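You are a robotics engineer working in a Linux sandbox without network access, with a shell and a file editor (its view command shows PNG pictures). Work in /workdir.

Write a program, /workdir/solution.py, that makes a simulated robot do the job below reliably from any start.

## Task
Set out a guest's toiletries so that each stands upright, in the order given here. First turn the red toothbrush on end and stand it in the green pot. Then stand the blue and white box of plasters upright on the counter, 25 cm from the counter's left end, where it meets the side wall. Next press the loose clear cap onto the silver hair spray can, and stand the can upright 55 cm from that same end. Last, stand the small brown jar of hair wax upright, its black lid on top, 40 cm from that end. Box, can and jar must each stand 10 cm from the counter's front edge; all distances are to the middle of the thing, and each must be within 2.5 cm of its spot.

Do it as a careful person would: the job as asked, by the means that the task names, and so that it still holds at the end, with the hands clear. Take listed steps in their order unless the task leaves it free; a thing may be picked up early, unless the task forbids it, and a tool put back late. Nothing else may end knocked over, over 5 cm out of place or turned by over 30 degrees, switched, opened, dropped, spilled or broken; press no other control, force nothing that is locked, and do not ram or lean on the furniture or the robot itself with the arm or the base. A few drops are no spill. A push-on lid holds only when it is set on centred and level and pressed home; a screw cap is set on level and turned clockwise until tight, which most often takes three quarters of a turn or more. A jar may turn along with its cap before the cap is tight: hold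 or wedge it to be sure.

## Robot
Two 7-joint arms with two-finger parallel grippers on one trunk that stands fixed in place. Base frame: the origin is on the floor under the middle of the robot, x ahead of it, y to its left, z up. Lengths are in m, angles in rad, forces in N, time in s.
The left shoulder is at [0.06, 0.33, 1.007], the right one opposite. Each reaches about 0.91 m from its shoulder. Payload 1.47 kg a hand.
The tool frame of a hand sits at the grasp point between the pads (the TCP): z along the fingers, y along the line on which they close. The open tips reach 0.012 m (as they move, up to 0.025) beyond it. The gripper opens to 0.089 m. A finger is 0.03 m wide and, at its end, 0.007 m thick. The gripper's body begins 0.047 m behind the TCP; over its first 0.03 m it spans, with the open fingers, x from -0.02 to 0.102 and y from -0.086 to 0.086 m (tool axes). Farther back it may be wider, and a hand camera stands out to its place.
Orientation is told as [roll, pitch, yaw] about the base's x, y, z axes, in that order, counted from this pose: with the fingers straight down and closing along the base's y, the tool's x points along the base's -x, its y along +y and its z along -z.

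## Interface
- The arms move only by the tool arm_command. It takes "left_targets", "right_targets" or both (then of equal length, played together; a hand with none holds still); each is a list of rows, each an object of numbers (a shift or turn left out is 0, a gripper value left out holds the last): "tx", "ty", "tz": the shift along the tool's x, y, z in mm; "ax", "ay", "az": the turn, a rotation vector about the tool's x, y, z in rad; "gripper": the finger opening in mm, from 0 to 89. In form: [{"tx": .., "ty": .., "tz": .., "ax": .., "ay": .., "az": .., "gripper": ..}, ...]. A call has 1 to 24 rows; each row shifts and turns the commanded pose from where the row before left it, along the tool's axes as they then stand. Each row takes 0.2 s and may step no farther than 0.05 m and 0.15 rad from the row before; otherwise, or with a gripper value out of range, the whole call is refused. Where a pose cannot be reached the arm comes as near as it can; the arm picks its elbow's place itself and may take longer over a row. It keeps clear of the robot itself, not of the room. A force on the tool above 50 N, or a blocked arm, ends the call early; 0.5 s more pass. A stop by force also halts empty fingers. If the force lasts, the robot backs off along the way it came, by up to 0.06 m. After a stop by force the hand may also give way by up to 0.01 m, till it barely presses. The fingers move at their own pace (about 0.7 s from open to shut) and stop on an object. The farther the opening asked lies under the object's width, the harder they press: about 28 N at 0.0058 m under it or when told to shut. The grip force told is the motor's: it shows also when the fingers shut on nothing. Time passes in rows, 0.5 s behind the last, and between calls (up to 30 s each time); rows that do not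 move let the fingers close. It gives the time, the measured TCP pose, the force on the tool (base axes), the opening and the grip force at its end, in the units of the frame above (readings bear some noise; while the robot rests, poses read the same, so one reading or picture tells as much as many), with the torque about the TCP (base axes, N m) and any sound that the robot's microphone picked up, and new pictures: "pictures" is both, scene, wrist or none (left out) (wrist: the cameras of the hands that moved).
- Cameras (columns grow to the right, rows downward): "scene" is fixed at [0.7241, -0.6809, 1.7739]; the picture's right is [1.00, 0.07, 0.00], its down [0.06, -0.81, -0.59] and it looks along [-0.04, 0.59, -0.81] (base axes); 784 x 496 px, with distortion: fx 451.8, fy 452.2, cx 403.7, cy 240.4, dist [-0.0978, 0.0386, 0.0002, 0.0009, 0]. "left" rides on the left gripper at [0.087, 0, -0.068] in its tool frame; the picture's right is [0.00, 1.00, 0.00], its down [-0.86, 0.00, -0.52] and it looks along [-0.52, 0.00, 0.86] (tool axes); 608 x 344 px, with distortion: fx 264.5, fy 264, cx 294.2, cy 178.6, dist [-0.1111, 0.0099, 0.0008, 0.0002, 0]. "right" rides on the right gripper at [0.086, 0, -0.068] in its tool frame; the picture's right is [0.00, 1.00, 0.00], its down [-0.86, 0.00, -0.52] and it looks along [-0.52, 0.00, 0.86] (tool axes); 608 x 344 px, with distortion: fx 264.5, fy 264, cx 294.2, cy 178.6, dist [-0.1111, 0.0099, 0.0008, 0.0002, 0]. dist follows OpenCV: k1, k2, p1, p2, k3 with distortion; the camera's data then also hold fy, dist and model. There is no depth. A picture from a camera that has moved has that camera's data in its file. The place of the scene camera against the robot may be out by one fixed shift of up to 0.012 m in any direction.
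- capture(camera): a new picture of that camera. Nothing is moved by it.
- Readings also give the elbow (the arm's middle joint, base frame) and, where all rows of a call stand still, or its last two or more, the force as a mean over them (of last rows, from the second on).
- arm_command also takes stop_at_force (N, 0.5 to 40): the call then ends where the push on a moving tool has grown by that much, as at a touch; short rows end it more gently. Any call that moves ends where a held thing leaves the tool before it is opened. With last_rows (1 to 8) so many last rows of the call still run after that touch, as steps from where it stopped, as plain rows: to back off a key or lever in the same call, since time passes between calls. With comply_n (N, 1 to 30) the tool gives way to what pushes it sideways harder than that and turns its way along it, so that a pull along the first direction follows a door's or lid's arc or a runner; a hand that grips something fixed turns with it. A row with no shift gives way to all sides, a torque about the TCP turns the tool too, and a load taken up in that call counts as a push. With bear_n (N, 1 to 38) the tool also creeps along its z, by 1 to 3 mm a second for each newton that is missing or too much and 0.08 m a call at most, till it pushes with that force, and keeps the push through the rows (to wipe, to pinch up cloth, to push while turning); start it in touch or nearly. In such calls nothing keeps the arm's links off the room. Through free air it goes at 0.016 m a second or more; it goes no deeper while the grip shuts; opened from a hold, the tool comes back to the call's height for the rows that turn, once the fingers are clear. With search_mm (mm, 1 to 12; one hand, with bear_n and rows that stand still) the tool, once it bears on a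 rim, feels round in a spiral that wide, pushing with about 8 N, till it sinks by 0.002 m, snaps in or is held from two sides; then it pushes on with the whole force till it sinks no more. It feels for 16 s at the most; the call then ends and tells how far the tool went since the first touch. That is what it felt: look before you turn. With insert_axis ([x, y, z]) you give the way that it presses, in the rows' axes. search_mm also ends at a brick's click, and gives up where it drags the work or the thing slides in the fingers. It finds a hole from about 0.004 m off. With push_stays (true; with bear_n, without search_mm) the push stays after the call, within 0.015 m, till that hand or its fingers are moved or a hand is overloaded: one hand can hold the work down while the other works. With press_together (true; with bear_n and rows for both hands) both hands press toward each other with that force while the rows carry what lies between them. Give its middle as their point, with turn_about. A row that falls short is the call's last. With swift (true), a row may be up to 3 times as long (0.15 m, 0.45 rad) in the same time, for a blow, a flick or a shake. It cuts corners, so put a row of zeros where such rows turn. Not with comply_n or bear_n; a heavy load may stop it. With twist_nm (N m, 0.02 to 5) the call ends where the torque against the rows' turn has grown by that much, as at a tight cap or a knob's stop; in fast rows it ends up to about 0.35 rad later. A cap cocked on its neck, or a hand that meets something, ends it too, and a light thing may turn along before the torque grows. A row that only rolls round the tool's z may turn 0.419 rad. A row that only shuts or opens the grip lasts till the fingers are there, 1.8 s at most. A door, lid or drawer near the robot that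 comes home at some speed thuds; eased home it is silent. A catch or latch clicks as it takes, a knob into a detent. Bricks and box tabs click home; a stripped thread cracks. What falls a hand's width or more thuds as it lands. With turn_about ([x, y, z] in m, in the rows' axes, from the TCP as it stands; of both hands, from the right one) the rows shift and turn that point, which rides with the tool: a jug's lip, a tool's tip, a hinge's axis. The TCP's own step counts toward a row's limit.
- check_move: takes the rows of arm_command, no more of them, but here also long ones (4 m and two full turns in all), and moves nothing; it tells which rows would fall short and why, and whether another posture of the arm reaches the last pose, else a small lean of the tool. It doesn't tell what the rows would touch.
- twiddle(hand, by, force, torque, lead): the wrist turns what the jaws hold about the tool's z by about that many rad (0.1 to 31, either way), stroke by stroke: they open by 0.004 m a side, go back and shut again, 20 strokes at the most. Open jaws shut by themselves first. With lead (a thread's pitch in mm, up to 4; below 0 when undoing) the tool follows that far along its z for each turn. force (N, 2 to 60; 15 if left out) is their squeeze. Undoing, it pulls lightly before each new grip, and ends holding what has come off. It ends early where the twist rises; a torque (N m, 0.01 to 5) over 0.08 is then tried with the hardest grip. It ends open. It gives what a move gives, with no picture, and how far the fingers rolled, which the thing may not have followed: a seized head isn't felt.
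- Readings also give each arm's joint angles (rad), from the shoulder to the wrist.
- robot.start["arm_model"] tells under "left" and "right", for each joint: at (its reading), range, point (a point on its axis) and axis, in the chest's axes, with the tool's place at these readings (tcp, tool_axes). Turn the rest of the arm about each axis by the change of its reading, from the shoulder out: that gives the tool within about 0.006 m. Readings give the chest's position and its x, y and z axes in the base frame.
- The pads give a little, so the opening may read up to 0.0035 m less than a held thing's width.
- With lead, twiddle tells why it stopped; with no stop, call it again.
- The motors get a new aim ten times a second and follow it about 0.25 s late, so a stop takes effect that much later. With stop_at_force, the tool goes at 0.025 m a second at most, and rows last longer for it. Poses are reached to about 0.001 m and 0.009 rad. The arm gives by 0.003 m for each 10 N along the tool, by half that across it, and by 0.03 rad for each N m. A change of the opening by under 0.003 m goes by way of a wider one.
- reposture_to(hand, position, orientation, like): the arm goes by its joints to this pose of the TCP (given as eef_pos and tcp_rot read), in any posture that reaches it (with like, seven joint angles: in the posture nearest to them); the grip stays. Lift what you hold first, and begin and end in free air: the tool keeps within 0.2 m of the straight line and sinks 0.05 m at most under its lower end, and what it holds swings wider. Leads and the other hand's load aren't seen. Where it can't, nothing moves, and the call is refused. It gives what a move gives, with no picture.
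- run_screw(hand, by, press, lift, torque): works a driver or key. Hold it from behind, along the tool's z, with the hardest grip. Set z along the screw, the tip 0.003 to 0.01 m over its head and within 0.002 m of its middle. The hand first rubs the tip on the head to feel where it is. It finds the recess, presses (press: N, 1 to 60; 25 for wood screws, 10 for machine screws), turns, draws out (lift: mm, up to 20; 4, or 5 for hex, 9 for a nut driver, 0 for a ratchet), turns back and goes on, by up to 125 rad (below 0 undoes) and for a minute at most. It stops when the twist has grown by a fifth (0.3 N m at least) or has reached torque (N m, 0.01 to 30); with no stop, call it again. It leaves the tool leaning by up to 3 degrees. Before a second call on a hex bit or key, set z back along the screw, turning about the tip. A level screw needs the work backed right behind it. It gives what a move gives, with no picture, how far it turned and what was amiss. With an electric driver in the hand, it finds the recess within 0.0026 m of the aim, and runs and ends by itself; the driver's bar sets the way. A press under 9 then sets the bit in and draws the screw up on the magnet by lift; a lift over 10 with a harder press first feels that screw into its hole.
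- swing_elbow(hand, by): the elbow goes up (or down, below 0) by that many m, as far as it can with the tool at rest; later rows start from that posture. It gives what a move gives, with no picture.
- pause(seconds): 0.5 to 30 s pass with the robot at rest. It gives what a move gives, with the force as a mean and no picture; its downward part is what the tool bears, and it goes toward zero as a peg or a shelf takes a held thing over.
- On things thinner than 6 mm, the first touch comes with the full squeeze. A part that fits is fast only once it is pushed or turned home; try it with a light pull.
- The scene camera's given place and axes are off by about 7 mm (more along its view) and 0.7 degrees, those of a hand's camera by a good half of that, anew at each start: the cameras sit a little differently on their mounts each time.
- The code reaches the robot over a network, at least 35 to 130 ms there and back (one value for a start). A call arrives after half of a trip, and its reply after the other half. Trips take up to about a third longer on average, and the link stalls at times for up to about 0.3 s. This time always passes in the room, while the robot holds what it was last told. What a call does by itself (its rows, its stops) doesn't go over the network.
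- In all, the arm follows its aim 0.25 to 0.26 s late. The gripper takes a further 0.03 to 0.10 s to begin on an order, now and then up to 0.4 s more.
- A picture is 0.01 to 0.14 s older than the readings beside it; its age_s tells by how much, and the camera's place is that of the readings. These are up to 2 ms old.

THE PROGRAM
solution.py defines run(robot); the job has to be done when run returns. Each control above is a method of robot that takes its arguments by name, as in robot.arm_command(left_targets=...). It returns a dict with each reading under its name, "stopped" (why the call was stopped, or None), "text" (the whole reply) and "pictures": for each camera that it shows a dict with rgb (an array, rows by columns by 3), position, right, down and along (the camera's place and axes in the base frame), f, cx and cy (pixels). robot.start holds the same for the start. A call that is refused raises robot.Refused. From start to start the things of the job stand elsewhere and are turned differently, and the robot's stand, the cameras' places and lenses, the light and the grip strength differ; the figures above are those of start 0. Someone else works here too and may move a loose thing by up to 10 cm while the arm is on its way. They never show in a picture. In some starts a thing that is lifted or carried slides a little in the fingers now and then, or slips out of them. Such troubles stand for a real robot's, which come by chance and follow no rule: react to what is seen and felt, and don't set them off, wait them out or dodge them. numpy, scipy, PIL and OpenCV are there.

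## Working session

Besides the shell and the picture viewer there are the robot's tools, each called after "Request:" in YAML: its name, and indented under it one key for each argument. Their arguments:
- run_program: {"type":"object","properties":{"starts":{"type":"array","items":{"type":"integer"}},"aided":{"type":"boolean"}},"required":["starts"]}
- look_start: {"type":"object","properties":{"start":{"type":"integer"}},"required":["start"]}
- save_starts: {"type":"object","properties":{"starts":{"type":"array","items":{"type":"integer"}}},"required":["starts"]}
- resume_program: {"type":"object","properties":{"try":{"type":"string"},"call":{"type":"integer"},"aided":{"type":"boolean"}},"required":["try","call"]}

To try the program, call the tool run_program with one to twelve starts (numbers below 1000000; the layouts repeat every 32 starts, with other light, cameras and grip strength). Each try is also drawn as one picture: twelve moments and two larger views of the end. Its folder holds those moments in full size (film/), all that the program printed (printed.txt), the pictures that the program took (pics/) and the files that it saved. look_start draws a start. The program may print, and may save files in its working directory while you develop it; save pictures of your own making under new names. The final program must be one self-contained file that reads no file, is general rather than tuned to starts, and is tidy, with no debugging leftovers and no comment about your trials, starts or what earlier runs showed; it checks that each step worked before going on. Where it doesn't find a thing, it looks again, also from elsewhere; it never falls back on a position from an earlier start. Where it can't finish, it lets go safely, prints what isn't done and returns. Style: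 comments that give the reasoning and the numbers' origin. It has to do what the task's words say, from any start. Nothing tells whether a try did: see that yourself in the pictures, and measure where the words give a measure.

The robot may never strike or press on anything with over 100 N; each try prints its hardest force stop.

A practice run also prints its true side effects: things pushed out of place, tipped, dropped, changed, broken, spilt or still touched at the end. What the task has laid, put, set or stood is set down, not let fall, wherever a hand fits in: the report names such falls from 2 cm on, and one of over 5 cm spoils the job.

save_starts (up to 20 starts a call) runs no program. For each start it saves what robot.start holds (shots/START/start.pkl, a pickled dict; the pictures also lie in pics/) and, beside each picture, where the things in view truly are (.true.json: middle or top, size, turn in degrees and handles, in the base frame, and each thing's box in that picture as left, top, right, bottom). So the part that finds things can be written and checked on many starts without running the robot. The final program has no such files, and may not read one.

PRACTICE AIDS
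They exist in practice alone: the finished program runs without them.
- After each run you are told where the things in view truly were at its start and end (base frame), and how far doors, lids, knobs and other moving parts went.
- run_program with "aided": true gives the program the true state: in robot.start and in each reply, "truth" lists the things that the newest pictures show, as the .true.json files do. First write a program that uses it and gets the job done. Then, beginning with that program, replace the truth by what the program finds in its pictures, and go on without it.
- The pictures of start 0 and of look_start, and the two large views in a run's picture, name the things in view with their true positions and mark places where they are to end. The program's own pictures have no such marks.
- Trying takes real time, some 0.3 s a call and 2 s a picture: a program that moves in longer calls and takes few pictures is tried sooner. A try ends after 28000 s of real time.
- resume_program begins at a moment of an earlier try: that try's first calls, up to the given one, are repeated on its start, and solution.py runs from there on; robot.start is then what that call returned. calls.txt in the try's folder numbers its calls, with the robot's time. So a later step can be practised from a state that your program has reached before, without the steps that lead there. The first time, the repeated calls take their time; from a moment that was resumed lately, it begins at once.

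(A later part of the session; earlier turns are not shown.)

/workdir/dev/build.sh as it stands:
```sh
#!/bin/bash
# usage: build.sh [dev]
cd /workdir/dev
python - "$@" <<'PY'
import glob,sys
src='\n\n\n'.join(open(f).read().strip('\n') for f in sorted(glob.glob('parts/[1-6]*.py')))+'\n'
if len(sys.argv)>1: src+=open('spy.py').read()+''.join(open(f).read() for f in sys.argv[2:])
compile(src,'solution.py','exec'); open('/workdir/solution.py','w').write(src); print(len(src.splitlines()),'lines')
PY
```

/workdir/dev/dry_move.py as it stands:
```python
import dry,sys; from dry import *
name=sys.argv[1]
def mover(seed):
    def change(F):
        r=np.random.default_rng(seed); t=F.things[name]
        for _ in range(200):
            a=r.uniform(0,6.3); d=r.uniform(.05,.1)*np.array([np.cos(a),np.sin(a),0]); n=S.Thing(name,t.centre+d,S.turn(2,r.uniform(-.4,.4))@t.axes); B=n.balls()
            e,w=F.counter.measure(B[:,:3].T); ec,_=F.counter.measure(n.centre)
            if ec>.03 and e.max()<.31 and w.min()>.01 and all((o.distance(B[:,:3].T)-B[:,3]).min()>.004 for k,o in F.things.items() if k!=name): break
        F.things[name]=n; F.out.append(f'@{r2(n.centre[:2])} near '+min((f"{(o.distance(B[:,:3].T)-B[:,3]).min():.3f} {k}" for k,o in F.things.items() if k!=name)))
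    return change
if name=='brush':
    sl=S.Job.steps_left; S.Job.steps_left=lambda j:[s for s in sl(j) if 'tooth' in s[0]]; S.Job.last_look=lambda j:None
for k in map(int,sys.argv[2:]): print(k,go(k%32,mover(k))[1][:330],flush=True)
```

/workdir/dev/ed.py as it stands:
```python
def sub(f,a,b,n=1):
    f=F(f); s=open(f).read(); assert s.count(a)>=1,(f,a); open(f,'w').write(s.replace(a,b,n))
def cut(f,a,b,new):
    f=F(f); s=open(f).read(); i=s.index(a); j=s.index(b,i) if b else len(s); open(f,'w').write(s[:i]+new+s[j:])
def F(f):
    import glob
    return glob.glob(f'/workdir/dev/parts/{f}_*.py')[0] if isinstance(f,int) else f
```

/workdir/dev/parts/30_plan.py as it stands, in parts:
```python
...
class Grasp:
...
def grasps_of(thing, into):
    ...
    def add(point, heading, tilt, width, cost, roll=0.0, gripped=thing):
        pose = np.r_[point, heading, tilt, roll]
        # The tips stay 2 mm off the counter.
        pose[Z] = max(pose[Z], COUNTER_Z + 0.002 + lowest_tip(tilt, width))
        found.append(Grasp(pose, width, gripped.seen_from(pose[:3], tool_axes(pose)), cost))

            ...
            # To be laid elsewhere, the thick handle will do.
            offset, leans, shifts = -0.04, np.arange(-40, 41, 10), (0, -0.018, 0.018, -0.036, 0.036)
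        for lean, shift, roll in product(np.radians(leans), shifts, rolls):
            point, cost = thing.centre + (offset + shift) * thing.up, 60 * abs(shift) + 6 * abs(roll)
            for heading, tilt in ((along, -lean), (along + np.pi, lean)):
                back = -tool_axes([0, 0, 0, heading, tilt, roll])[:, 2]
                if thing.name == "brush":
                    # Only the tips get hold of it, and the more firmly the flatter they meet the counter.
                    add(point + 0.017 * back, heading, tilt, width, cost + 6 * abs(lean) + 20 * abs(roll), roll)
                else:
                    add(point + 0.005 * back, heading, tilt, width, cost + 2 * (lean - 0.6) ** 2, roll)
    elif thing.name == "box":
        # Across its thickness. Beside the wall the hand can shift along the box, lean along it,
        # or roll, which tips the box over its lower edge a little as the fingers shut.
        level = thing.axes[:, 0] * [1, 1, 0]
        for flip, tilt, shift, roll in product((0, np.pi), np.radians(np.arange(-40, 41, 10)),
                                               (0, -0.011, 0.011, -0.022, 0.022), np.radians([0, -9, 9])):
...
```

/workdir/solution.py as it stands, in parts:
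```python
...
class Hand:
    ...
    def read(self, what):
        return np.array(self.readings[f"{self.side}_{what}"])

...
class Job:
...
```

```bash
cd /workdir/dev; export OMP_NUM_THREADS=1 OPENBLAS_NUM_THREADS=1; (timeout 560 python dry_move.py brush $(seq 100 147) > /tmp/d1.txt 2>&1 &  timeout 560 python dry_move.py brush $(seq 148 195) > /tmp/d2.txt 2>&1; wait); cat /tmp/d1.txt /tmp/d2.txt | wc -l;  cat /tmp/d1.txt /tmp/d2.txt | grep -E 'FAIL|:brush.*:|Starting|Error' | cut -c1-330
```

```text
96
105 9 ok rows 340 elbow 0.035 13s @[0.56, -0.38] near 0.014 pot tuck r:brush[1.94, -0.17, 0.0] r:brush[-0.79, 0.0, 0.0] 
116 20 ok rows 296 elbow 0.069 15s @[0.55, -0.28] near 0.004 pot tuck tuck r:brush[-1.07, -0.35, 0.0] r:brush[-1.05, 0.0, 0.0] 
137 9 ok rows 339 elbow 0.035 11s @[0.54, -0.38] near 0.030 pot tuck r:brush[1.79, -0.17, 0.0] r:brush[-0.79, 0.0, 0.0] 
140 12 ok rows 291 elbow 0.136 18s @[0.51, -0.03] near 0.006 can tuck r:brush[-1.45, 0.0, 0.0] r:brush[-1.83, 0.0, 0.0] tuck 
167 7 ok rows 309 elbow 0.044 9s @[0.58, -0.3] near 0.029 pot tuck tuck r:brush[1.23, 0.0, 0.0] r:brush[1.05, 0.0, 0.0] 
176 16 ok rows 352 elbow 0.042 7s @[0.49, -0.25] near 0.035 pot r:brush[0.24, 0.0, 0.0] r:brush[0.26, 0.0, 0.0] tuck 
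182 22 ok rows 360 elbow 0.035 15s @[0.5, -0.32] near 0.007 pot tuck r:brush[-1.8, -0.17, 0.0] r:brush[-0.79, 0.0, 0.0] 
191 31 ok rows 347 elbow 0.119 17s @[0.49, -0.14] near 0.008 pot tuck r:brush[-1.8, -0.17, 0.0] r:brush[-1.31, 0.0, 0.0] 
```

```bash
cd /workdir/dev; python - <<'E'
from ed import *
sub(30,"""                    add(point + 0.017 * back, heading, tilt, width, cost + 6 * abs(lean) + 20 * abs(roll), roll)""","""                    add(point + 0.017 * back, heading, tilt, width, cost + 6 * abs(lean) + 20 * abs(roll), roll)""")
E
./build.sh dev
```

```text
1989 lines
```

Request:
run_program:
  starts: [100,101,102,103,104,105,106,107,108,109,110,111]

```text
start 100: the program ran to its end; ended at 211 s after 121 calls; force stops 0; side effects: none; picture: runs/028_start100/film.png
truly, at the start (base frame, m): toothbrush middle [0.574, -0.319, 0.824], turned 39.0 degrees; toothbrush pot top [0.535, -0.159, 0.822], turned 32.0 degrees; box of plasters middle [0.411, 0.365, 0.868], turned -40.0 degrees; short counter top [0.765, 0.27, 0.816], turned -90.0 degrees; hair spray can middle [0.493, 0.071, 0.91], turned -133.0 degrees; hair wax tin middle [0.58, 0.18, 0.85], turned -90.0 degrees; spray button middle [0.493, 0.071, 1.013], slid to -0.0 (shut 0.0, open 0.003); toothbrush pot middle [0.535, -0.159, 0.866], turned 32.0 degrees; wax tin lid middle [0.58, 0.18, 0.88], turned -90.0 degrees; hair spray cap middle [0.58, 0.28, 0.846], turned -90.0 degrees
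truly, at the end (base frame, m): toothbrush middle [0.539, -0.134, 0.915], turned 77.0 degrees; toothbrush pot top [0.535, -0.159, 0.822], turned 32.0 degrees; box of plasters middle [0.48, 0.326, 0.868], turned -90.0 degrees; short counter top [0.765, 0.27, 0.816], turned -90.0 degrees; hair spray can middle [0.48, 0.023, 0.91], turned -133.0 degrees; hair wax tin middle [0.48, 0.173, 0.85], turned -90.0 degrees; spray button middle [0.48, 0.023, 1.013], slid to -0.0 (shut 0.0, open 0.003); hair spray cap middle [0.48, 0.023, 0.997], turned 180.0 degrees; wax tin lid middle [0.48, 0.173, 0.88], turned -90.0 degrees; nail brush middle [0.73, 0.18, 0.833], turned -5.0 degrees; sponge middle [0.73, 0.07, 0.832]
truly, parts that move: spray button slides from 0 (shut) to 3 (open) mm: -0 at the start, -0 to -0 on the way, -0 at the end; soap pump slides from 0 (shut) to 15 (open) mm: -0 at the start, -0 to -0 on the way, -0 at the end; drain stopper slides from 0 (shut) to 11 (open) mm: -0 at the start, -0 to -0 on the way, -0 at the end; top towel drawer slides from 0 (shut) to 400 (open) mm: 0 at the start, 0 to 0 on the way, 0 at the end; second towel drawer slides from 0 (shut) to 400 (open) mm: 0 at the start, 0 to 0 on the way, 0 at the end
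Done: the toothbrush stands in the pot, and box, capped can and jar stand on their spots.

start 101: the program ran to its end; ended at 246 s after 127 calls; force stops 0; side effects: none; picture: runs/028_start101/film.png
truly, at the start (base frame, m): toothbrush middle [0.473, -0.275, 0.824], turned 163.0 degrees; box of plasters middle [0.528, 0.422, 0.868], turned -40.0 degrees; short counter top [0.765, 0.27, 0.816], turned -90.0 degrees; hair spray can middle [0.426, 0.073, 0.91], turned -43.0 degrees; hair wax tin middle [0.58, 0.18, 0.85], turned -90.0 degrees; spray button middle [0.426, 0.073, 1.013], slid to -0.0 (shut 0.0, open 0.003); toothbrush pot middle [0.44, -0.084, 0.866], turned -156.0 degrees; wax tin lid middle [0.58, 0.18, 0.88], turned -90.0 degrees
truly, at the end (base frame, m): toothbrush middle [0.435, -0.059, 0.915], turned 107.0 degrees; box of plasters middle [0.478, 0.338, 0.868], turned -90.0 degrees; short counter top [0.765, 0.27, 0.816], turned -90.0 degrees; hair spray can middle [0.477, 0.03, 0.91], turned -43.0 degrees; hair wax tin middle [0.479, 0.185, 0.85], turned -106.0 degrees; spray button middle [0.477, 0.03, 1.013], slid to -0.0 (shut 0.0, open 0.003); hair spray cap middle [0.477, 0.03, 0.997], turned -147.0 degrees; wax tin lid middle [0.479, 0.185, 0.88], turned -106.0 degrees; toothbrush pot middle [0.44, -0.084, 0.866], turned -156.0 degrees; nail brush middle [0.73, 0.18, 0.833], turned -5.0 degrees; sponge middle [0.73, 0.07, 0.832]
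truly, parts that move: spray button slides from 0 (shut) to 3 (open) mm: -0 at the start, -0 to -0 on the way, -0 at the end; left cupboard door turns from 0 (shut) to 95 (open) degrees: 0 at the start, 0 to 0 on the way, 0 at the end; top towel drawer slides from 0 (shut) to 400 (open) mm: 0 at the start, 0 to 0 on the way, 0 at the end; second towel drawer slides from 0 (shut) to 400 (open) mm: 0 at the start, 0 to 0 on the way, 0 at the end
Done: the toothbrush stands in the pot, and box, capped can and jar stand on their spots.

start 102: the program ran to its end; ended at 212 s after 120 calls; force stops 0; side effects: none; picture: runs/028_start102/film.png
truly, at the start (base frame, m): toothbrush middle [0.386, -0.061, 0.824], turned 63.0 degrees; toothbrush pot top [0.525, -0.042, 0.822], turned 68.0 degrees; box of plasters middle [0.475, 0.381, 0.868], turned -40.0 degrees; short counter top [0.715, 0.27, 0.816], turned -90.0 degrees; hair spray can middle [0.537, 0.052, 0.91], turned 179.0 degrees; hair wax tin middle [0.53, 0.18, 0.85], turned -90.0 degrees; spray button middle [0.537, 0.052, 1.013], slid to -0.0 (shut 0.0, open 0.003); hair spray cap middle [0.53, 0.28, 0.846], turned -90.0 degrees; wax tin lid middle [0.53, 0.18, 0.88], turned -90.0 degrees; toothbrush pot middle [0.525, -0.042, 0.866], turned 68.0 degrees
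truly, at the end (base frame, m): toothbrush middle [0.539, -0.02, 0.915], turned 61.0 degrees; toothbrush pot top [0.526, -0.042, 0.822], turned 69.0 degrees; box of plasters middle [0.434, 0.333, 0.868], turned -90.0 degrees; short counter top [0.715, 0.27, 0.816], turned -90.0 degrees; hair spray can middle [0.432, 0.03, 0.91], turned 179.0 degrees; hair wax tin middle [0.433, 0.181, 0.85], turned -90.0 degrees; spray button middle [0.432, 0.03, 1.013], slid to -0.0 (shut 0.0, open 0.003); hair spray cap middle [0.432, 0.03, 0.997], turned -89.0 degrees; wax tin lid middle [0.433, 0.181, 0.88], turned -90.0 degrees; toothbrush pot middle [0.526, -0.042, 0.866], turned 69.0 degrees; nail brush middle [0.68, 0.18, 0.833], turned -5.0 degrees; sponge middle [0.68, 0.07, 0.832]
truly, parts that move: spray button slides from 0 (shut) to 3 (open) mm: -0 at the start, -0 to -0 on the way, -0 at the end; top towel drawer slides from 0 (shut) to 400 (open) mm: 0 at the start, 0 to 0 on the way, 0 at the end; left cupboard door turns from 0 (shut) to 95 (open) degrees: 0 at the start, 0 to 0 on the way, 0 at the end; soap pump slides from 0 (shut) to 15 (open) mm: -0 at the start, -0 to -0 on the way, -0 at the end; second towel drawer slides from 0 (shut) to 400 (open) mm: 0 at the start, 0 to 0 on the way, 0 at the end
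Done: the toothbrush stands in the pot, and box, capped can and jar stand on their spots.

start 103: the program ran to its end; ended at 234 s after 126 calls; force stops 0; side effects: none; picture: runs/028_start103/film.png
truly, at the start (base frame, m): toothbrush middle [0.518, -0.35, 0.824], turned -113.0 degrees; toothbrush pot top [0.647, -0.33, 0.822], turned -77.0 degrees; box of plasters middle [0.568, 0.36, 0.868], turned -40.0 degrees; short counter top [0.815, 0.17, 0.816], turned -90.0 degrees; hair spray can middle [0.464, -0.047, 0.91], turned 118.0 degrees; hair wax tin middle [0.63, 0.08, 0.85], turned -90.0 degrees; spray button middle [0.464, -0.047, 1.013], slid to -0.0 (shut 0.0, open 0.003); wax tin lid middle [0.63, 0.08, 0.88], turned -90.0 degrees
truly, at the end (base frame, m): toothbrush middle [0.669, -0.343, 0.916], turned -31.0 degrees; toothbrush pot top [0.647, -0.33, 0.822], turned -77.0 degrees; box of plasters middle [0.531, 0.226, 0.868], turned -90.0 degrees; short counter top [0.815, 0.17, 0.816], turned -90.0 degrees; hair spray can middle [0.532, -0.071, 0.91], turned 118.0 degrees; hair wax tin middle [0.531, 0.079, 0.85], turned -89.0 degrees; spray button middle [0.532, -0.071, 1.013], slid to -0.0 (shut 0.0, open 0.003); hair spray cap middle [0.532, -0.071, 0.997], turned -179.0 degrees; wax tin lid middle [0.531, 0.079, 0.88], turned -89.0 degrees; nail brush middle [0.78, 0.08, 0.833], turned -5.0 degrees; sponge middle [0.78, -0.03, 0.832]
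truly, parts that move: spray button slides from 0 (shut) to 3 (open) mm: -0 at the start, -0 to -0 on the way, -0 at the end; left cupboard door turns from 0 (shut) to 95 (open) degrees: 0 at the start, 0 to 0 on the way, 0 at the end; soap pump slides from 0 (shut) to 15 (open) mm: -0 at the start, -0 to -0 on the way, -0 at the end; drain stopper slides from 0 (shut) to 11 (open) mm: -0 at the start, -0 to -0 on the way, -0 at the end; top towel drawer slides from 0 (shut) to 400 (open) mm: 0 at the start, 0 to 0 on the way, 0 at the end; second towel drawer slides from 0 (shut) to 400 (open) mm: 0 at the start, 0 to 0 on the way, 0 at the end
Done: the toothbrush stands in the pot, and box, capped can and jar stand on their spots.

start 104: the program ran to its end; ended at 268 s after 150 calls; force stops 0; side effects: none; picture: runs/028_start104/film.png
truly, at the start (base frame, m): toothbrush middle [0.448, -0.154, 0.824], turned 24.0 degrees; toothbrush pot top [0.543, -0.419, 0.822], turned 127.0 degrees; box of plasters middle [0.542, 0.31, 0.868], turned -40.0 degrees; short counter top [0.765, 0.17, 0.816], turned -90.0 degrees; hair spray can middle [0.41, 0.073, 0.91], turned 25.0 degrees; hair wax tin middle [0.58, 0.08, 0.85], turned -90.0 degrees; spray button middle [0.41, 0.073, 1.013], slid to -0.0 (shut 0.0, open 0.003); wax tin lid middle [0.58, 0.08, 0.88], turned -90.0 degrees; hair spray cap middle [0.58, 0.18, 0.846], turned -90.0 degrees
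truly, at the end (base frame, m): toothbrush middle [0.546, -0.445, 0.916], turned -88.0 degrees; toothbrush pot top [0.543, -0.419, 0.822], turned 127.0 degrees; box of plasters middle [0.475, 0.228, 0.868], turned -90.0 degrees; short counter top [0.765, 0.17, 0.816], turned -90.0 degrees; hair spray can middle [0.475, -0.07, 0.91], turned 25.0 degrees; hair wax tin middle [0.477, 0.079, 0.85], turned -75.0 degrees; spray button middle [0.475, -0.07, 1.013], slid to -0.0 (shut 0.0, open 0.003); hair spray cap middle [0.475, -0.07, 0.997], turned 15.0 degrees; wax tin lid middle [0.477, 0.079, 0.88], turned -75.0 degrees; toothbrush pot middle [0.543, -0.419, 0.866], turned 127.0 degrees; nail brush middle [0.73, 0.08, 0.833], turned -5.0 degrees; sponge middle [0.73, -0.03, 0.832]
truly, parts that move: spray button slides from 0 (shut) to 3 (open) mm: -0 at the start, -0 to -0 on the way, -0 at the end; top towel drawer slides from 0 (shut) to 400 (open) mm: 0 at the start, 0 to 0 on the way, 0 at the end; left cupboard door turns from 0 (shut) to 95 (open) degrees: 0 at the start, 0 to 0 on the way, 0 at the end; soap pump slides from 0 (shut) to 15 (open) mm: -0 at the start, -0 to -0 on the way, -0 at the end; second towel drawer slides from 0 (shut) to 400 (open) mm: 0 at the start, 0 to 0 on the way, 0 at the end
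Starting anew, as the brush slipped out of the fingers.
Done: the toothbrush stands in the pot, and box, capped can and jar stand on their spots.
['missing brush']

start 105: the program ran to its end; ended at 240 s after 124 calls; force stops 0; side effects: none; picture: runs/028_start105/film.png
truly, at the start (base frame, m): toothbrush middle [0.498, -0.327, 0.824], turned -74.0 degrees; toothbrush pot top [0.613, -0.361, 0.822], turned -141.0 degrees; box of plasters middle [0.482, 0.391, 0.868], turned -40.0 degrees; short counter top [0.815, 0.17, 0.816], turned -90.0 degrees; hair spray can middle [0.606, -0.11, 0.91], turned -179.0 degrees; hair wax tin middle [0.63, 0.08, 0.85], turned -90.0 degrees; spray button middle [0.606, -0.11, 1.013], slid to -0.0 (shut 0.0, open 0.003); wax tin lid middle [0.63, 0.08, 0.88], turned -90.0 degrees
truly, at the end (base frame, m): toothbrush middle [0.624, -0.385, 0.917], turned -76.0 degrees; toothbrush pot top [0.613, -0.361, 0.822], turned -141.0 degrees; box of plasters middle [0.527, 0.231, 0.868], turned -135.0 degrees; short counter top [0.815, 0.17, 0.816], turned -90.0 degrees; hair spray can middle [0.529, -0.068, 0.91], turned -149.0 degrees; hair wax tin middle [0.529, 0.081, 0.85], turned -75.0 degrees; spray button middle [0.529, -0.068, 1.013], slid to -0.0 (shut 0.0, open 0.003); hair spray cap middle [0.529, -0.068, 0.997], turned -150.0 degrees; wax tin lid middle [0.529, 0.081, 0.88], turned -75.0 degrees; nail brush middle [0.78, 0.08, 0.833], turned -5.0 degrees; sponge middle [0.78, -0.03, 0.832]; toothbrush pot middle [0.613, -0.361, 0.866], turned -141.0 degrees
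truly, parts that move: spray button slides from 0 (shut) to 3 (open) mm: -0 at the start, -0 to -0 on the way, -0 at the end; left cupboard door turns from 0 (shut) to 95 (open) degrees: 0 at the start, 0 to 0 on the way, 0 at the end; soap pump slides from 0 (shut) to 15 (open) mm: -0 at the start, -0 to -0 on the way, -0 at the end; top towel drawer slides from 0 (shut) to 400 (open) mm: 0 at the start, 0 to 0 on the way, 0 at the end; second towel drawer slides from 0 (shut) to 400 (open) mm: 0 at the start, 0 to 0 on the way, 0 at the end
Done: the toothbrush stands in the pot, and box, capped can and jar stand on their spots.

start 106: the program ran to its end; ended at 254 s after 125 calls; force stops 0; side effects: none; picture: runs/028_start106/film.png
truly, at the start (base frame, m): toothbrush middle [0.421, -0.072, 0.824], turned 91.0 degrees; toothbrush pot top [0.556, -0.305, 0.822], turned -171.0 degrees; box of plasters middle [0.454, 0.41, 0.868], turned -40.0 degrees; short counter top [0.765, 0.27, 0.816], turned -90.0 degrees; hair spray can middle [0.621, -0.022, 0.91], turned 98.0 degrees; hair wax tin middle [0.58, 0.18, 0.85], turned -90.0 degrees; spray button middle [0.621, -0.022, 1.013], slid to -0.0 (shut 0.0, open 0.003); wax tin lid middle [0.58, 0.18, 0.88], turned -90.0 degrees; toothbrush pot middle [0.556, -0.305, 0.866], turned -171.0 degrees; hair spray cap middle [0.58, 0.28, 0.846], turned -90.0 degrees
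truly, at the end (base frame, m): toothbrush middle [0.556, -0.279, 0.915], turned 97.0 degrees; toothbrush pot top [0.556, -0.305, 0.822], turned -171.0 degrees; box of plasters middle [0.479, 0.335, 0.868], turned -90.0 degrees; short counter top [0.765, 0.27, 0.816], turned -90.0 degrees; hair spray can middle [0.475, 0.03, 0.91], turned 128.0 degrees; hair wax tin middle [0.479, 0.179, 0.85], turned -93.0 degrees; spray button middle [0.475, 0.03, 1.013], slid to -0.0 (shut 0.0, open 0.003); hair spray cap middle [0.475, 0.03, 0.997], turned 150.0 degrees; wax tin lid middle [0.479, 0.179, 0.88], turned -93.0 degrees; nail brush middle [0.73, 0.18, 0.833], turned -5.0 degrees; toothbrush pot middle [0.556, -0.305, 0.866], turned -171.0 degrees; sponge middle [0.73, 0.07, 0.832]
truly, parts that move: spray button slides from 0 (shut) to 3 (open) mm: -0 at the start, -0 to -0 on the way, -0 at the end; top towel drawer slides from 0 (shut) to 400 (open) mm: 0 at the start, 0 to 0 on the way, 0 at the end; left cupboard door turns from 0 (shut) to 95 (open) degrees: 0 at the start, 0 to 0 on the way, 0 at the end; second towel drawer slides from 0 (shut) to 400 (open) mm: 0 at the start, 0 to 0 on the way, 0 at the end; soap pump slides from 0 (shut) to 15 (open) mm: -0 at the start, -0 to -0 on the way, -0 at the end
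Done: the toothbrush stands in the pot, and box, capped can and jar stand on their spots.

start 107: the program ran to its end; ended at 228 s after 120 calls; force stops 0; side effects: none; picture: runs/028_start107/film.png
truly, at the start (base frame, m): toothbrush middle [0.583, -0.316, 0.824], turned 121.0 degrees; toothbrush pot top [0.54, -0.142, 0.822], turned 129.0 degrees; box of plasters middle [0.481, 0.218, 0.868], turned -40.0 degrees; short counter top [0.765, 0.27, 0.816], turned -90.0 degrees; hair spray can middle [0.49, 0.115, 0.91], turned 143.0 degrees; hair wax tin middle [0.58, 0.18, 0.85], turned -90.0 degrees; spray button middle [0.49, 0.115, 1.013], slid to -0.0 (shut 0.0, open 0.003); wax tin lid middle [0.58, 0.18, 0.88], turned -90.0 degrees; hair spray cap middle [0.58, 0.28, 0.846], turned -90.0 degrees; toothbrush pot middle [0.54, -0.142, 0.866], turned 129.0 degrees
truly, at the end (base frame, m): toothbrush middle [0.533, -0.117, 0.916], turned 106.0 degrees; toothbrush pot top [0.54, -0.142, 0.822], turned 129.0 degrees; box of plasters middle [0.478, 0.34, 0.868], turned -90.0 degrees; short counter top [0.765, 0.27, 0.816], turned -90.0 degrees; hair spray can middle [0.478, 0.035, 0.91], turned 128.0 degrees; hair wax tin middle [0.478, 0.184, 0.85], turned -75.0 degrees; spray button middle [0.478, 0.035, 1.013], slid to -0.0 (shut 0.0, open 0.003); hair spray cap middle [0.478, 0.035, 0.997], turned 0.0 degrees; wax tin lid middle [0.478, 0.184, 0.88], turned -75.0 degrees; nail brush middle [0.73, 0.18, 0.833], turned -5.0 degrees; sponge middle [0.73, 0.07, 0.832]; toothbrush pot middle [0.54, -0.142, 0.866], turned 129.0 degrees
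truly, parts that move: spray button slides from 0 (shut) to 3 (open) mm: -0 at the start, -0 to -0 on the way, -0 at the end; drain stopper slides from 0 (shut) to 11 (open) mm: -0 at the start, -0 to -0 on the way, -0 at the end; soap pump slides from 0 (shut) to 15 (open) mm: -0 at the start, -0 to -0 on the way, -0 at the end; left cupboard door turns from 0 (shut) to 95 (open) degrees: 0 at the start, 0 to 0 on the way, 0 at the end; top towel drawer slides from 0 (shut) to 400 (open) mm: 0 at the start, 0 to 0 on the way, 0 at the end; second towel drawer slides from 0 (shut) to 400 (open) mm: 0 at the start, 0 to 0 on the way, 0 at the end
Done: the toothbrush stands in the pot, and box, capped can and jar stand on their spots.

start 108: the program ran to its end; ended at 222 s after 124 calls; force stops 0; side effects: none; picture: runs/028_start108/film.png
truly, at the start (base frame, m): toothbrush middle [0.498, -0.113, 0.824], turned 94.0 degrees; toothbrush pot top [0.636, -0.237, 0.822], turned -62.0 degrees; box of plasters middle [0.651, 0.391, 0.868], turned -40.0 degrees; short counter top [0.815, 0.27, 0.816], turned -90.0 degrees; hair spray can middle [0.54, 0.025, 0.91], turned 93.0 degrees; hair wax tin middle [0.63, 0.18, 0.85], turned -90.0 degrees; spray button middle [0.54, 0.025, 1.013], slid to -0.0 (shut 0.0, open 0.003); toothbrush pot middle [0.636, -0.237, 0.866], turned -62.0 degrees; wax tin lid middle [0.63, 0.18, 0.88], turned -90.0 degrees
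truly, at the end (base frame, m): toothbrush middle [0.659, -0.226, 0.916], turned 30.0 degrees; toothbrush pot top [0.636, -0.237, 0.822], turned -62.0 degrees; box of plasters middle [0.531, 0.337, 0.868], turned -90.0 degrees; short counter top [0.815, 0.27, 0.816], turned -90.0 degrees; hair spray can middle [0.531, 0.033, 0.91], turned 93.0 degrees; hair wax tin middle [0.531, 0.185, 0.85], turned -95.0 degrees; spray button middle [0.531, 0.033, 1.013], slid to -0.0 (shut 0.0, open 0.003); hair spray cap middle [0.531, 0.033, 0.997], turned 32.0 degrees; wax tin lid middle [0.531, 0.185, 0.88], turned -95.0 degrees; nail brush middle [0.78, 0.18, 0.833], turned -5.0 degrees; sponge middle [0.78, 0.07, 0.832]
truly, parts that move: spray button slides from 0 (shut) to 3 (open) mm: -0 at the start, -0 to -0 on the way, -0 at the end; left cupboard door turns from 0 (shut) to 95 (open) degrees: 0 at the start, 0 to 0 on the way, 0 at the end; top towel drawer slides from 0 (shut) to 400 (open) mm: 0 at the start, 0 to 0 on the way, 0 at the end; soap pump slides from 0 (shut) to 15 (open) mm: -0 at the start, -0 to -0 on the way, -0 at the end; drain stopper slides from 0 (shut) to 11 (open) mm: -0 at the start, -0 to -0 on the way, -0 at the end; second towel drawer slides from 0 (shut) to 400 (open) mm: 0 at the start, 0 to 0 on the way, 0 at the end
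Done: the toothbrush stands in the pot, and box, capped can and jar stand on their spots.

start 109: the program ran to its end; ended at 265 s after 139 calls; force stops 0; side effects: none; picture: runs/028_start109/film.png
truly, at the start (base frame, m): toothbrush middle [0.438, -0.424, 0.824], turned 96.0 degrees; toothbrush pot top [0.607, -0.209, 0.822], turned -28.0 degrees; box of plasters middle [0.565, 0.319, 0.868], turned -40.0 degrees; short counter top [0.765, 0.22, 0.816], turned -90.0 degrees; hair spray can middle [0.446, 0.07, 0.91], turned -54.0 degrees; hair wax tin middle [0.58, 0.13, 0.85], turned -90.0 degrees; spray button middle [0.446, 0.07, 1.013], slid to -0.0 (shut 0.0, open 0.003); toothbrush pot middle [0.607, -0.209, 0.866], turned -28.0 degrees; wax tin lid middle [0.58, 0.13, 0.88], turned -90.0 degrees; hair spray cap middle [0.58, 0.23, 0.846], turned -90.0 degrees
truly, at the end (base frame, m): toothbrush middle [0.607, -0.184, 0.916], turned 91.0 degrees; toothbrush pot top [0.607, -0.209, 0.822], turned -28.0 degrees; box of plasters middle [0.481, 0.281, 0.868], turned 90.0 degrees; short counter top [0.765, 0.22, 0.816], turned -90.0 degrees; hair spray can middle [0.48, -0.02, 0.91], turned -53.0 degrees; hair wax tin middle [0.482, 0.13, 0.85], turned -90.0 degrees; spray button middle [0.48, -0.02, 1.013], slid to -0.0 (shut 0.0, open 0.003); hair spray cap middle [0.48, -0.02, 0.997], turned 15.0 degrees; wax tin lid middle [0.482, 0.13, 0.88], turned -90.0 degrees; nail brush middle [0.73, 0.13, 0.833], turned -5.0 degrees; sponge middle [0.73, 0.02, 0.832]
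truly, parts that move: spray button slides from 0 (shut) to 3 (open) mm: -0 at the start, -0 to -0 on the way, -0 at the end; left cupboard door turns from 0 (shut) to 95 (open) degrees: 0 at the start, 0 to 0 on the way, 0 at the end; soap pump slides from 0 (shut) to 15 (open) mm: -0 at the start, -0 to -0 on the way, -0 at the end; top towel drawer slides from 0 (shut) to 400 (open) mm: 0 at the start, 0 to 0 on the way, 0 at the end; second towel drawer slides from 0 (shut) to 400 (open) mm: 0 at the start, 0 to 0 on the way, 0 at the end
Starting anew, as the brush has moved.
Done: the toothbrush stands in the pot, and box, capped can and jar stand on their spots.
['missing box']

start 110: the program ran to its end; ended at 280 s after 146 calls; force stops 0; side effects: none; picture: runs/028_start110/film.png
truly, at the start (base frame, m): toothbrush middle [0.378, -0.376, 0.824], turned -52.0 degrees; toothbrush pot top [0.517, -0.213, 0.822], turned -175.0 degrees; box of plasters middle [0.356, 0.326, 0.868], turned -40.0 degrees; short counter top [0.715, 0.22, 0.816], turned -90.0 degrees; hair spray can middle [0.386, -0.037, 0.91], turned 55.0 degrees; hair wax tin middle [0.53, 0.13, 0.85], turned -90.0 degrees; spray button middle [0.386, -0.037, 1.013], slid to -0.0 (shut 0.0, open 0.003); wax tin lid middle [0.53, 0.13, 0.88], turned -90.0 degrees; hair spray cap middle [0.53, 0.23, 0.846], turned -90.0 degrees; toothbrush pot middle [0.517, -0.213, 0.866], turned -175.0 degrees
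truly, at the end (base frame, m): toothbrush middle [0.517, -0.187, 0.916], turned 89.0 degrees; toothbrush pot top [0.517, -0.213, 0.822], turned -175.0 degrees; box of plasters middle [0.428, 0.283, 0.868], turned -90.0 degrees; short counter top [0.715, 0.22, 0.816], turned -90.0 degrees; hair spray can middle [0.428, -0.021, 0.91], turned 55.0 degrees; hair wax tin middle [0.428, 0.13, 0.85], turned -90.0 degrees; spray button middle [0.428, -0.021, 1.013], slid to -0.0 (shut 0.0, open 0.003); hair spray cap middle [0.428, -0.021, 0.997], turned -179.0 degrees; wax tin lid middle [0.428, 0.13, 0.88], turned -90.0 degrees; nail brush middle [0.68, 0.13, 0.833], turned -5.0 degrees; sponge middle [0.68, 0.02, 0.832]; toothbrush pot middle [0.517, -0.213, 0.866], turned -175.0 degrees
truly, parts that move: spray button slides from 0 (shut) to 3 (open) mm: -0 at the start, -0 to -0 on the way, -0 at the end; left cupboard door turns from 0 (shut) to 95 (open) degrees: 0 at the start, 0 to 0 on the way, 0 at the end; soap pump slides from 0 (shut) to 15 (open) mm: -0 at the start, -0 to -0 on the way, -0 at the end; top towel drawer slides from 0 (shut) to 400 (open) mm: 0 at the start, 0 to 0 on the way, 0 at the end; second towel drawer slides from 0 (shut) to 400 (open) mm: 0 at the start, 0 to 0 on the way, 0 at the end
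Starting anew, as the brush slipped out of the fingers.
Done: the toothbrush stands in the pot, and box, capped can and jar stand on their spots.
['missing brush']

start 111: the program ran to its end; ended at 234 s after 123 calls; force stops 0; side effects: none; picture: runs/028_start111/film.png
truly, at the start (base frame, m): toothbrush middle [0.552, -0.143, 0.824], turned -152.0 degrees; toothbrush pot top [0.516, -0.31, 0.822], turned -89.0 degrees; box of plasters middle [0.45, 0.177, 0.868], turned -40.0 degrees; short counter top [0.765, 0.22, 0.816], turned -90.0 degrees; hair spray can middle [0.497, 0.071, 0.91], turned -19.0 degrees; hair wax tin middle [0.58, 0.13, 0.85], turned -90.0 degrees; spray button middle [0.497, 0.071, 1.013], slid to -0.0 (shut 0.0, open 0.003); toothbrush pot middle [0.516, -0.31, 0.866], turned -89.0 degrees; wax tin lid middle [0.58, 0.13, 0.88], turned -90.0 degrees; hair spray cap middle [0.58, 0.23, 0.846], turned -90.0 degrees
truly, at the end (base frame, m): toothbrush middle [0.503, -0.287, 0.916], turned 121.0 degrees; toothbrush pot top [0.516, -0.31, 0.822], turned -89.0 degrees; box of plasters middle [0.48, 0.285, 0.868], turned -90.0 degrees; short counter top [0.765, 0.22, 0.816], turned -90.0 degrees; hair spray can middle [0.477, -0.017, 0.91], turned 70.0 degrees; hair wax tin middle [0.479, 0.133, 0.85], turned -90.0 degrees; spray button middle [0.477, -0.017, 1.013], slid to -0.0 (shut 0.0, open 0.003); hair spray cap middle [0.477, -0.017, 0.997], turned -90.0 degrees; wax tin lid middle [0.479, 0.133, 0.88], turned -90.0 degrees; toothbrush pot middle [0.516, -0.31, 0.866], turned -89.0 degrees; nail brush middle [0.73, 0.13, 0.833], turned -5.0 degrees; sponge middle [0.73, 0.02, 0.832]
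truly, parts that move: spray button slides from 0 (shut) to 3 (open) mm: -0 at the start, -0 to -0 on the way, -0 at the end; left cupboard door turns from 0 (shut) to 95 (open) degrees: 0 at the start, 0 to 0 on the way, 0 at the end; top towel drawer slides from 0 (shut) to 400 (open) mm: 0 at the start, 0 to 0 on the way, 0 at the end; soap pump slides from 0 (shut) to 15 (open) mm: -0 at the start, -0 to -0 on the way, -0 at the end; second towel drawer slides from 0 (shut) to 400 (open) mm: 0 at the start, 0 to 0 on the way, 0 at the end
Done: the toothbrush stands in the pot, and box, capped can and jar stand on their spots.
```

```bash
cd /workdir/runs; grep -H '!!' 028*/log.txt | cut -c1-200; for s in 104 110; do echo == $s; grep -v 'fit n=\|view ' 028_start$s/log.txt | grep -B6 -A10 'slipped' | cut -c1-220; done; echo == 109; grep -B14 -A8 "find missing {'box" 028_start109/log.txt | cut -c1-200
```

```text
028_start104/log.txt:[ 26   56.0]   !! stop: stopped in row 14 (right hand): the held thing left the tool; the commanded pose is now the measured one
028_start104/log.txt:[ 28   57.9] !! TROUBLE the brush slipped out of the fingers
028_start104/log.txt:[ 28   57.9] !! find missing {'brush'}
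028_start109/log.txt:[ 17   43.5] !! TROUBLE the brush has moved
028_start109/log.txt:[127  223.9] !! find missing {'box'}
028_start110/log.txt:[ 25   55.5]   !! stop: stopped in row 9 (right hand): the held thing left the tool; the commanded pose is now the measured one
028_start110/log.txt:[ 27   57.5] !! TROUBLE the brush slipped out of the fingers
028_start110/log.txt:[ 27   57.5] !! find missing {'brush'}
== 104
[ 10   33.7] plan_pick right brush [0.47, -0.14, 0.84, 0.43, 0.0, 0.0] 0.6s
[ 19   46.2]    feel 4 False short of aim [-0.5, -0.3, 0.1] F [0.6, 0.0, 0.4] gap 0.0233
[ 22   48.8]    feel 2 True short of aim [-0.3, -0.4, 7.0] F [-0.7, 0.6, 0.3] gap 0.0155
[ 24   50.5]   holding brush 0.01 
[ 26   56.0]   !! stop: stopped in row 14 (right hand): the held thing left the tool; the commanded pose is now the measured one
[ 28   57.9]   let go brush [514.6, -222.7, 895.8] up [0.84, -0.29, 0.45] x [0.43, -0.14, -0.89] 
[ 28   57.9] !! TROUBLE the brush slipped out of the fingers
[ 28   57.9] !! find missing {'brush'}
[ 30   61.9]   straightened right [0.46, -0.35, 0.1, 2.01, -0.26, 1.07, 0.64] -> [0.16, -0.38, 0.34, 2.01, -0.13, 1.05, 0.54] [0.1, 1.8, 0.3, -5.1, -1.0, 0.9]
[ 33   64.5]       inpot s=0.00 brush [580.4, -409.6, 916.2] up [-0.1, -0.08, 0.99] x [-0.0, 1.0, 0.08] 
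[ 33   64.5] plan_pick right brush [0.56, -0.19, 0.84, -0.06, 0.0, 0.0] 1.3s
[ 42   78.6]    feel 4 False short of aim [1.2, -0.4, -0.2] F [0.4, 0.1, 0.0] gap 0.024
[ 45   81.4]    feel 2 True short of aim [1.3, -0.2, 7.1] F [-0.2, -0.1, 0.1] gap 0.0161
[ 47   83.2]   holding brush 0.0095 
[ 50   92.3]    feel 6 False short of aim [1.1, -1.0, -0.3] F [-0.3, -0.5, 0.5] gap 0.0095
[ 54   97.0]     inhand brush shift [4.5, -0.0, 0.0] turn -0.000 | old  | new 
[ 55   98.4]   carried to [0.54, -0.43, 0.95, -1.57, 1.41, 0.0] 0.0095 3.0s brush 
== 110
[  9   32.4] plan_pick right brush [0.4, -0.4, 0.84, -0.93, 0.0, 0.0] 1.5s
[ 18   46.0]    feel 4 False short of aim [-0.6, -0.2, 0.1] F [0.5, 0.1, 0.0] gap 0.025
[ 21   48.8]    feel 2 True short of aim [-0.3, -0.4, 6.9] F [1.0, 0.2, 0.6] gap 0.0159
[ 23   50.7]   holding brush 0.01 
[ 25   55.5]   !! stop: stopped in row 9 (right hand): the held thing left the tool; the commanded pose is now the measured one
[ 27   57.5]   let go brush [425.9, -294.8, 944.5] up [0.61, -0.79, 0.0] x [0.0, -0.0, -1.0] 
[ 27   57.5] !! TROUBLE the brush slipped out of the fingers
[ 27   57.5] !! find missing {'brush'}
[ 31   63.6]       inpot s=0.00 brush [549.0, -238.4, 916.3] up [-0.12, 0.0, 0.99] x [0.0, 1.0, -0.0] 
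[ 31   63.6] plan_pick right brush [0.44, -0.36, 0.84, -0.79, 0.0, 0.0] 1.6s
[ 40   80.1]    feel 4 False short of aim [-0.2, -1.0, -0.7] F [-0.4, 0.2, 0.4] gap 0.0241
[ 43   83.0]    feel 2 True short of aim [0.4, -0.8, 6.8] F [-0.2, 0.2, 0.5] gap 0.0161
[ 45   84.8]   holding brush 0.0096 
[ 48   96.2]    feel 6 False short of aim [-1.2, -0.9, 0.7] F [0.9, 0.7, -0.4] gap 0.0096
[ 53  106.5]     inhand brush shift [-4.0, 0.0, -0.0] turn 0.000 | old  | new 
[ 54  108.1]   carried to [0.52, -0.2, 0.96, 1.57, 1.4, 0.0] 0.0096 2.0s brush 
[ 56  115.7]    feel 2.5 True short of aim [-2.3, 0.3, 25.9] F [-0.5, 0.0, 0.8] gap 0.0096
== 109
[121  218.8]     view right 45 [0.35, -0.42, 1.21, -1.87, -0.47, 0.0]
[122  218.8]       fit n=1 v=1 d=0.55 s=0.33 pot [604.2, -208.9, 866.0] up [0.0, 0.0, 1.0] x [1.0, 0.0, 0.0] 
[122  218.8]       fit n=1 v=1 d=0.60 s=0.31 capped [476.5, -21.4, 921.5] up [0.0, 0.0, 1.0] x [1.0, 0.0, -0.0] 
[122  218.8]   carried to [0.48, 0.13, 0.88, 3.67, -0.0, 0.0] 0.0549 1.0s jar 
[123  221.2]    feel 2.5 True short of aim [0.8, 1.2, 29.9] F [0.3, 0.4, -0.4] gap 0.0549
[124  222.2]   let go jar [481.4, 129.4, 852.0] up [0.0, 0.0, 1.0] x [1.0, -0.0, 0.0] 
[125  223.9]     view left 46 [0.48, 0.13, 0.94, 3.67, -0.0, 0.0]
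[126  223.9]     view right 47 [0.35, -0.42, 1.21, -1.87, -0.47, 0.0]
[127  223.9]       fit n=1 v=1 d=0.55 s=0.33 pot [604.2, -209.2, 866.0] up [0.0, 0.0, 1.0] x [1.0, 0.0, 0.0] 
[127  223.9]       fit n=1 v=1 d=0.61 s=0.29 capped [476.7, -20.8, 921.5] up [0.0, 0.0, 1.0] x [1.0, 0.0, -0.0] 
[127  223.9]       fit n=1 v=1 d=0.25 s=0.08 box [477.8, 282.6, 868.5] up [0.0, 0.0, 1.0] x [0.05, 1.0, -0.0] 
[127  223.9]       fit n=648 v=1 d=0.25 s=0.08 box [478.5, 283.8, 868.5] up [0.0, 0.0, 1.0] x [0.03, 1.0, -0.0] 
[127  223.9]       fit n=1 v=1 d=0.18 s=0.49 jar [481.8, 129.2, 852.0] up [0.0, 0.0, 1.0] x [1.0, -0.0, 0.0] 
[127  223.9]       fit n=49 v=1 d=0.18 s=0.49 jar [481.9, 129.3, 852.0] up [0.0, 0.0, 1.0] x [1.0, -0.0, 0.0] 
[127  223.9] !! find missing {'box'}
[129  232.0]     view left 48 [0.48, 0.33, 1.16, 6.28, 0.5, 0.0]
[132  235.4]   straightened left [-0.37, -0.57, 0.58, 2.09, 0.22, 1.05, 0.15] -> [-0.11, -0.5, 0.4, 2.1, 0.05, 1.03, 0.28] [-0.2, 0.0, -0.1, 1.3, 1.0, 5.3]
[132  235.4]     view left 49 [0.48, 0.18, 1.16, 6.28, 0.5, 0.01]
[133  235.4]       fit n=1199 v=2 d=0.41 s=0.30 box [479.7, 283.5, 868.5] up [0.0, 0.0, 1.0] x [-0.1, 1.0, 0.0] 
[133  235.4]       fit n=4474 v=2 d=0.48 s=0.01 box [796.7, 213.2, 868.5] up [0.0, 0.0, 1.0] x [0.99, 0.16, 0.0] 
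[133  235.4]       fit n=1199 v=2 d=0.43 s=0.24 box [478.2, 278.4, 852.0] up [0.01, -1.0, 0.0] x [0.0, -0.0, -1.0] 
[133  235.4]       fit n=4474 v=2 d=0.74 s=0.01 box [659.3, -421.3, 852.0] up [0.08, -1.0, 0.0] x [0.0, -0.0, -1.0] 
[133  235.4]       fit n=1199 v=2 d=0.45 s=0.05 box [419.3, 164.3, 829.0] up [-0.82, -0.57, 0.0] x [-0.57, 0.82, 0.0] 
```

```bash
cd /workdir/runs; grep -H 'holding brush\|inhand brush' 028*/log.txt | cut -c1-130
```

```text
028_start100/log.txt:[ 24   50.1]   holding brush 0.0098 
028_start100/log.txt:[ 29   58.8]     inhand brush shift [-10.5, 0.0, 0.0] turn -0.000 | old  | new 
028_start101/log.txt:[ 23   48.6]   holding brush 0.0106 
028_start101/log.txt:[ 31   69.0]     inhand brush shift [-1.5, -0.0, -0.0] turn 0.000 | old  | new 
028_start102/log.txt:[ 23   49.4]   holding brush 0.0094 
028_start102/log.txt:[ 27   56.5]     inhand brush shift [-9.0, 0.0, -0.0] turn 0.000 | old  | new 
028_start103/log.txt:[ 25   52.3]   holding brush 0.0095 
028_start103/log.txt:[ 32   66.4]     inhand brush shift [0.5, 0.0, 0.0] turn 0.000 | old  | new 
028_start104/log.txt:[ 24   50.5]   holding brush 0.01 
028_start104/log.txt:[ 47   83.2]   holding brush 0.0095 
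028_start104/log.txt:[ 54   97.0]     inhand brush shift [4.5, -0.0, 0.0] turn -0.000 | old  | new 
028_start105/log.txt:[ 25   52.3]   holding brush 0.0106 
028_start105/log.txt:[ 32   65.1]     inhand brush shift [1.0, -0.0, 0.0] turn -0.000 | old  | new 
028_start106/log.txt:[ 24   53.0]   holding brush 0.01 
028_start106/log.txt:[ 32   74.9]     inhand brush shift [-4.0, -0.0, 0.0] turn -0.000 | old  | new 
028_start107/log.txt:[ 23   50.0]   holding brush 0.0105 
028_start107/log.txt:[ 27   58.7]     inhand brush shift [-10.0, 0.0, -0.0] turn 0.000 | old  | new 
028_start108/log.txt:[ 25   52.6]   holding brush 0.0099 
028_start108/log.txt:[ 32   66.2]     inhand brush shift [6.0, -0.0, 0.0] turn 0.000 | old  | new 
028_start109/log.txt:[ 31   61.6]   holding brush 0.0099 
028_start109/log.txt:[ 38   74.9]     inhand brush shift [3.0, 0.0, 0.0] turn 0.000 | old  | new 
028_start110/log.txt:[ 23   50.7]   holding brush 0.01 
028_start110/log.txt:[ 45   84.8]   holding brush 0.0096 
028_start110/log.txt:[ 53  106.5]     inhand brush shift [-4.0, 0.0, -0.0] turn 0.000 | old  | new 
028_start111/log.txt:[ 23   48.6]   holding brush 0.01 
028_start111/log.txt:[ 30   63.0]     inhand brush shift [1.5, 0.0, 0.0] turn 0.000 | old  | new 
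```

```bash
cd /workdir/dev; python - <<'E'
import glob
src='\n\n\n'.join(open(f).read().strip('\n') for f in sorted(glob.glob('parts_021/[1-6]*.py')))+'\n'+open('spy.py').read()
src+='''
_sl=Job.steps_left; Job.steps_left=lambda j:[s for s in _sl(j) if 'tooth' in s[0]]; Job.last_look=lambda j:None
'''
open('/workdir/solution.py','w').write(src)
E
```

```text
(no output)
```

Request:
run_program:
  starts: [104,110]
  aided: true

```text
start 104: the program ran to its end; ended at 85 s after 41 calls; force stops 0; side effects: none; picture: runs/029_start104/film.png
truly, at the start (base frame, m): toothbrush middle [0.448, -0.154, 0.824], turned 24.0 degrees; toothbrush pot top [0.543, -0.419, 0.822], turned 127.0 degrees; box of plasters middle [0.542, 0.31, 0.868], turned -40.0 degrees; short counter top [0.765, 0.17, 0.816], turned -90.0 degrees; hair spray can middle [0.41, 0.073, 0.91], turned 25.0 degrees; hair wax tin middle [0.58, 0.08, 0.85], turned -90.0 degrees; spray button middle [0.41, 0.073, 1.013], slid to -0.0 (shut 0.0, open 0.003); wax tin lid middle [0.58, 0.08, 0.88], turned -90.0 degrees; hair spray cap middle [0.58, 0.18, 0.846], turned -90.0 degrees
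truly, at the end (base frame, m): toothbrush middle [0.544, -0.445, 0.916], turned -89.0 degrees; toothbrush pot top [0.543, -0.419, 0.822], turned 127.0 degrees; box of plasters middle [0.542, 0.31, 0.868], turned -40.0 degrees; short counter top [0.765, 0.17, 0.816], turned -90.0 degrees; hair spray can middle [0.41, 0.073, 0.91], turned 25.0 degrees; hair wax tin middle [0.58, 0.08, 0.85], turned -90.0 degrees; spray button middle [0.41, 0.073, 1.013], slid to -0.0 (shut 0.0, open 0.003); toothbrush pot middle [0.543, -0.419, 0.866], turned 127.0 degrees; hair spray cap middle [0.58, 0.18, 0.846], turned -90.0 degrees; wax tin lid middle [0.58, 0.08, 0.88], turned -90.0 degrees
truly, parts that move: spray button slides from 0 (shut) to 3 (open) mm: -0 at the start, -0 to -0 on the way, -0 at the end; top towel drawer slides from 0 (shut) to 400 (open) mm: 0 at the start, 0 to 0 on the way, 0 at the end; left cupboard door turns from 0 (shut) to 95 (open) degrees: 0 at the start, 0 to 0 on the way, 0 at the end
Done: the toothbrush stands in the pot, and box, capped can and jar stand on their spots.

start 110: the program ran to its end; ended at 100 s after 41 calls; force stops 0; side effects: none; picture: runs/029_start110/film.png
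truly, at the start (base frame, m): toothbrush middle [0.378, -0.376, 0.824], turned -52.0 degrees; toothbrush pot top [0.517, -0.213, 0.822], turned -175.0 degrees; box of plasters middle [0.356, 0.326, 0.868], turned -40.0 degrees; short counter top [0.715, 0.22, 0.816], turned -90.0 degrees; hair spray can middle [0.386, -0.037, 0.91], turned 55.0 degrees; hair wax tin middle [0.53, 0.13, 0.85], turned -90.0 degrees; spray button middle [0.386, -0.037, 1.013], slid to -0.0 (shut 0.0, open 0.003); wax tin lid middle [0.53, 0.13, 0.88], turned -90.0 degrees; hair spray cap middle [0.53, 0.23, 0.846], turned -90.0 degrees; toothbrush pot middle [0.517, -0.213, 0.866], turned -175.0 degrees
truly, at the end (base frame, m): toothbrush middle [0.517, -0.188, 0.914], turned 89.0 degrees; toothbrush pot top [0.517, -0.213, 0.822], turned -175.0 degrees; box of plasters middle [0.356, 0.326, 0.868], turned -40.0 degrees; short counter top [0.715, 0.22, 0.816], turned -90.0 degrees; hair spray can middle [0.386, -0.037, 0.91], turned 55.0 degrees; hair wax tin middle [0.53, 0.13, 0.85], turned -90.0 degrees; spray button middle [0.386, -0.037, 1.013], slid to -0.0 (shut 0.0, open 0.003); toothbrush pot middle [0.517, -0.213, 0.866], turned -175.0 degrees; wax tin lid middle [0.53, 0.13, 0.88], turned -90.0 degrees; hair spray cap middle [0.53, 0.23, 0.846], turned -90.0 degrees
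truly, parts that move: spray button slides from 0 (shut) to 3 (open) mm: -0 at the start, -0 to -0 on the way, -0 at the end; left cupboard door turns from 0 (shut) to 95 (open) degrees: 0 at the start, 0 to 0 on the way, 0 at the end; soap pump slides from 0 (shut) to 15 (open) mm: -0 at the start, -0 to -0 on the way, -0 at the end
Done: the toothbrush stands in the pot, and box, capped can and jar stand on their spots.
```

```bash
cd /workdir; cat > solution.py <<'E'
import numpy as np
from scipy.spatial.transform import Rotation as R
def run(robot):
    s=robot.start
    p=np.array(s['right_eef_pos']); A=R.from_euler('xyz',s['right_tcp_rot']).as_matrix()@np.diag([-1.,1,-1])
    r=robot.capture(camera='right')
    b=[t for t in r.get('truth') or [] if t['name']=='toothbrush']
    print(s['t'],p.tolist(),s['right_tcp_rot'],'gap',s['right_finger_gap'],s['right_finger_force'],s['right_force'],s['stopped'],b and (b[0]['centre'],b[0]['tilt'],b[0]['foot_top_z'],np.round((np.array(b[0]['centre'])-p)@A*1000).tolist()))
E
sed -n 20,29p runs/028_start104/calls.txt
```

```text
20 46.3 s capture
21 47.5 s arm_command
22 48.8 s arm_command
23 49.6 s arm_command
24 50.5 s arm_command
25 52.8 s arm_command
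26 56.0 s arm_command
27 56.8 s arm_command
28 57.9 s arm_command
29 60.8 s arm_command
```

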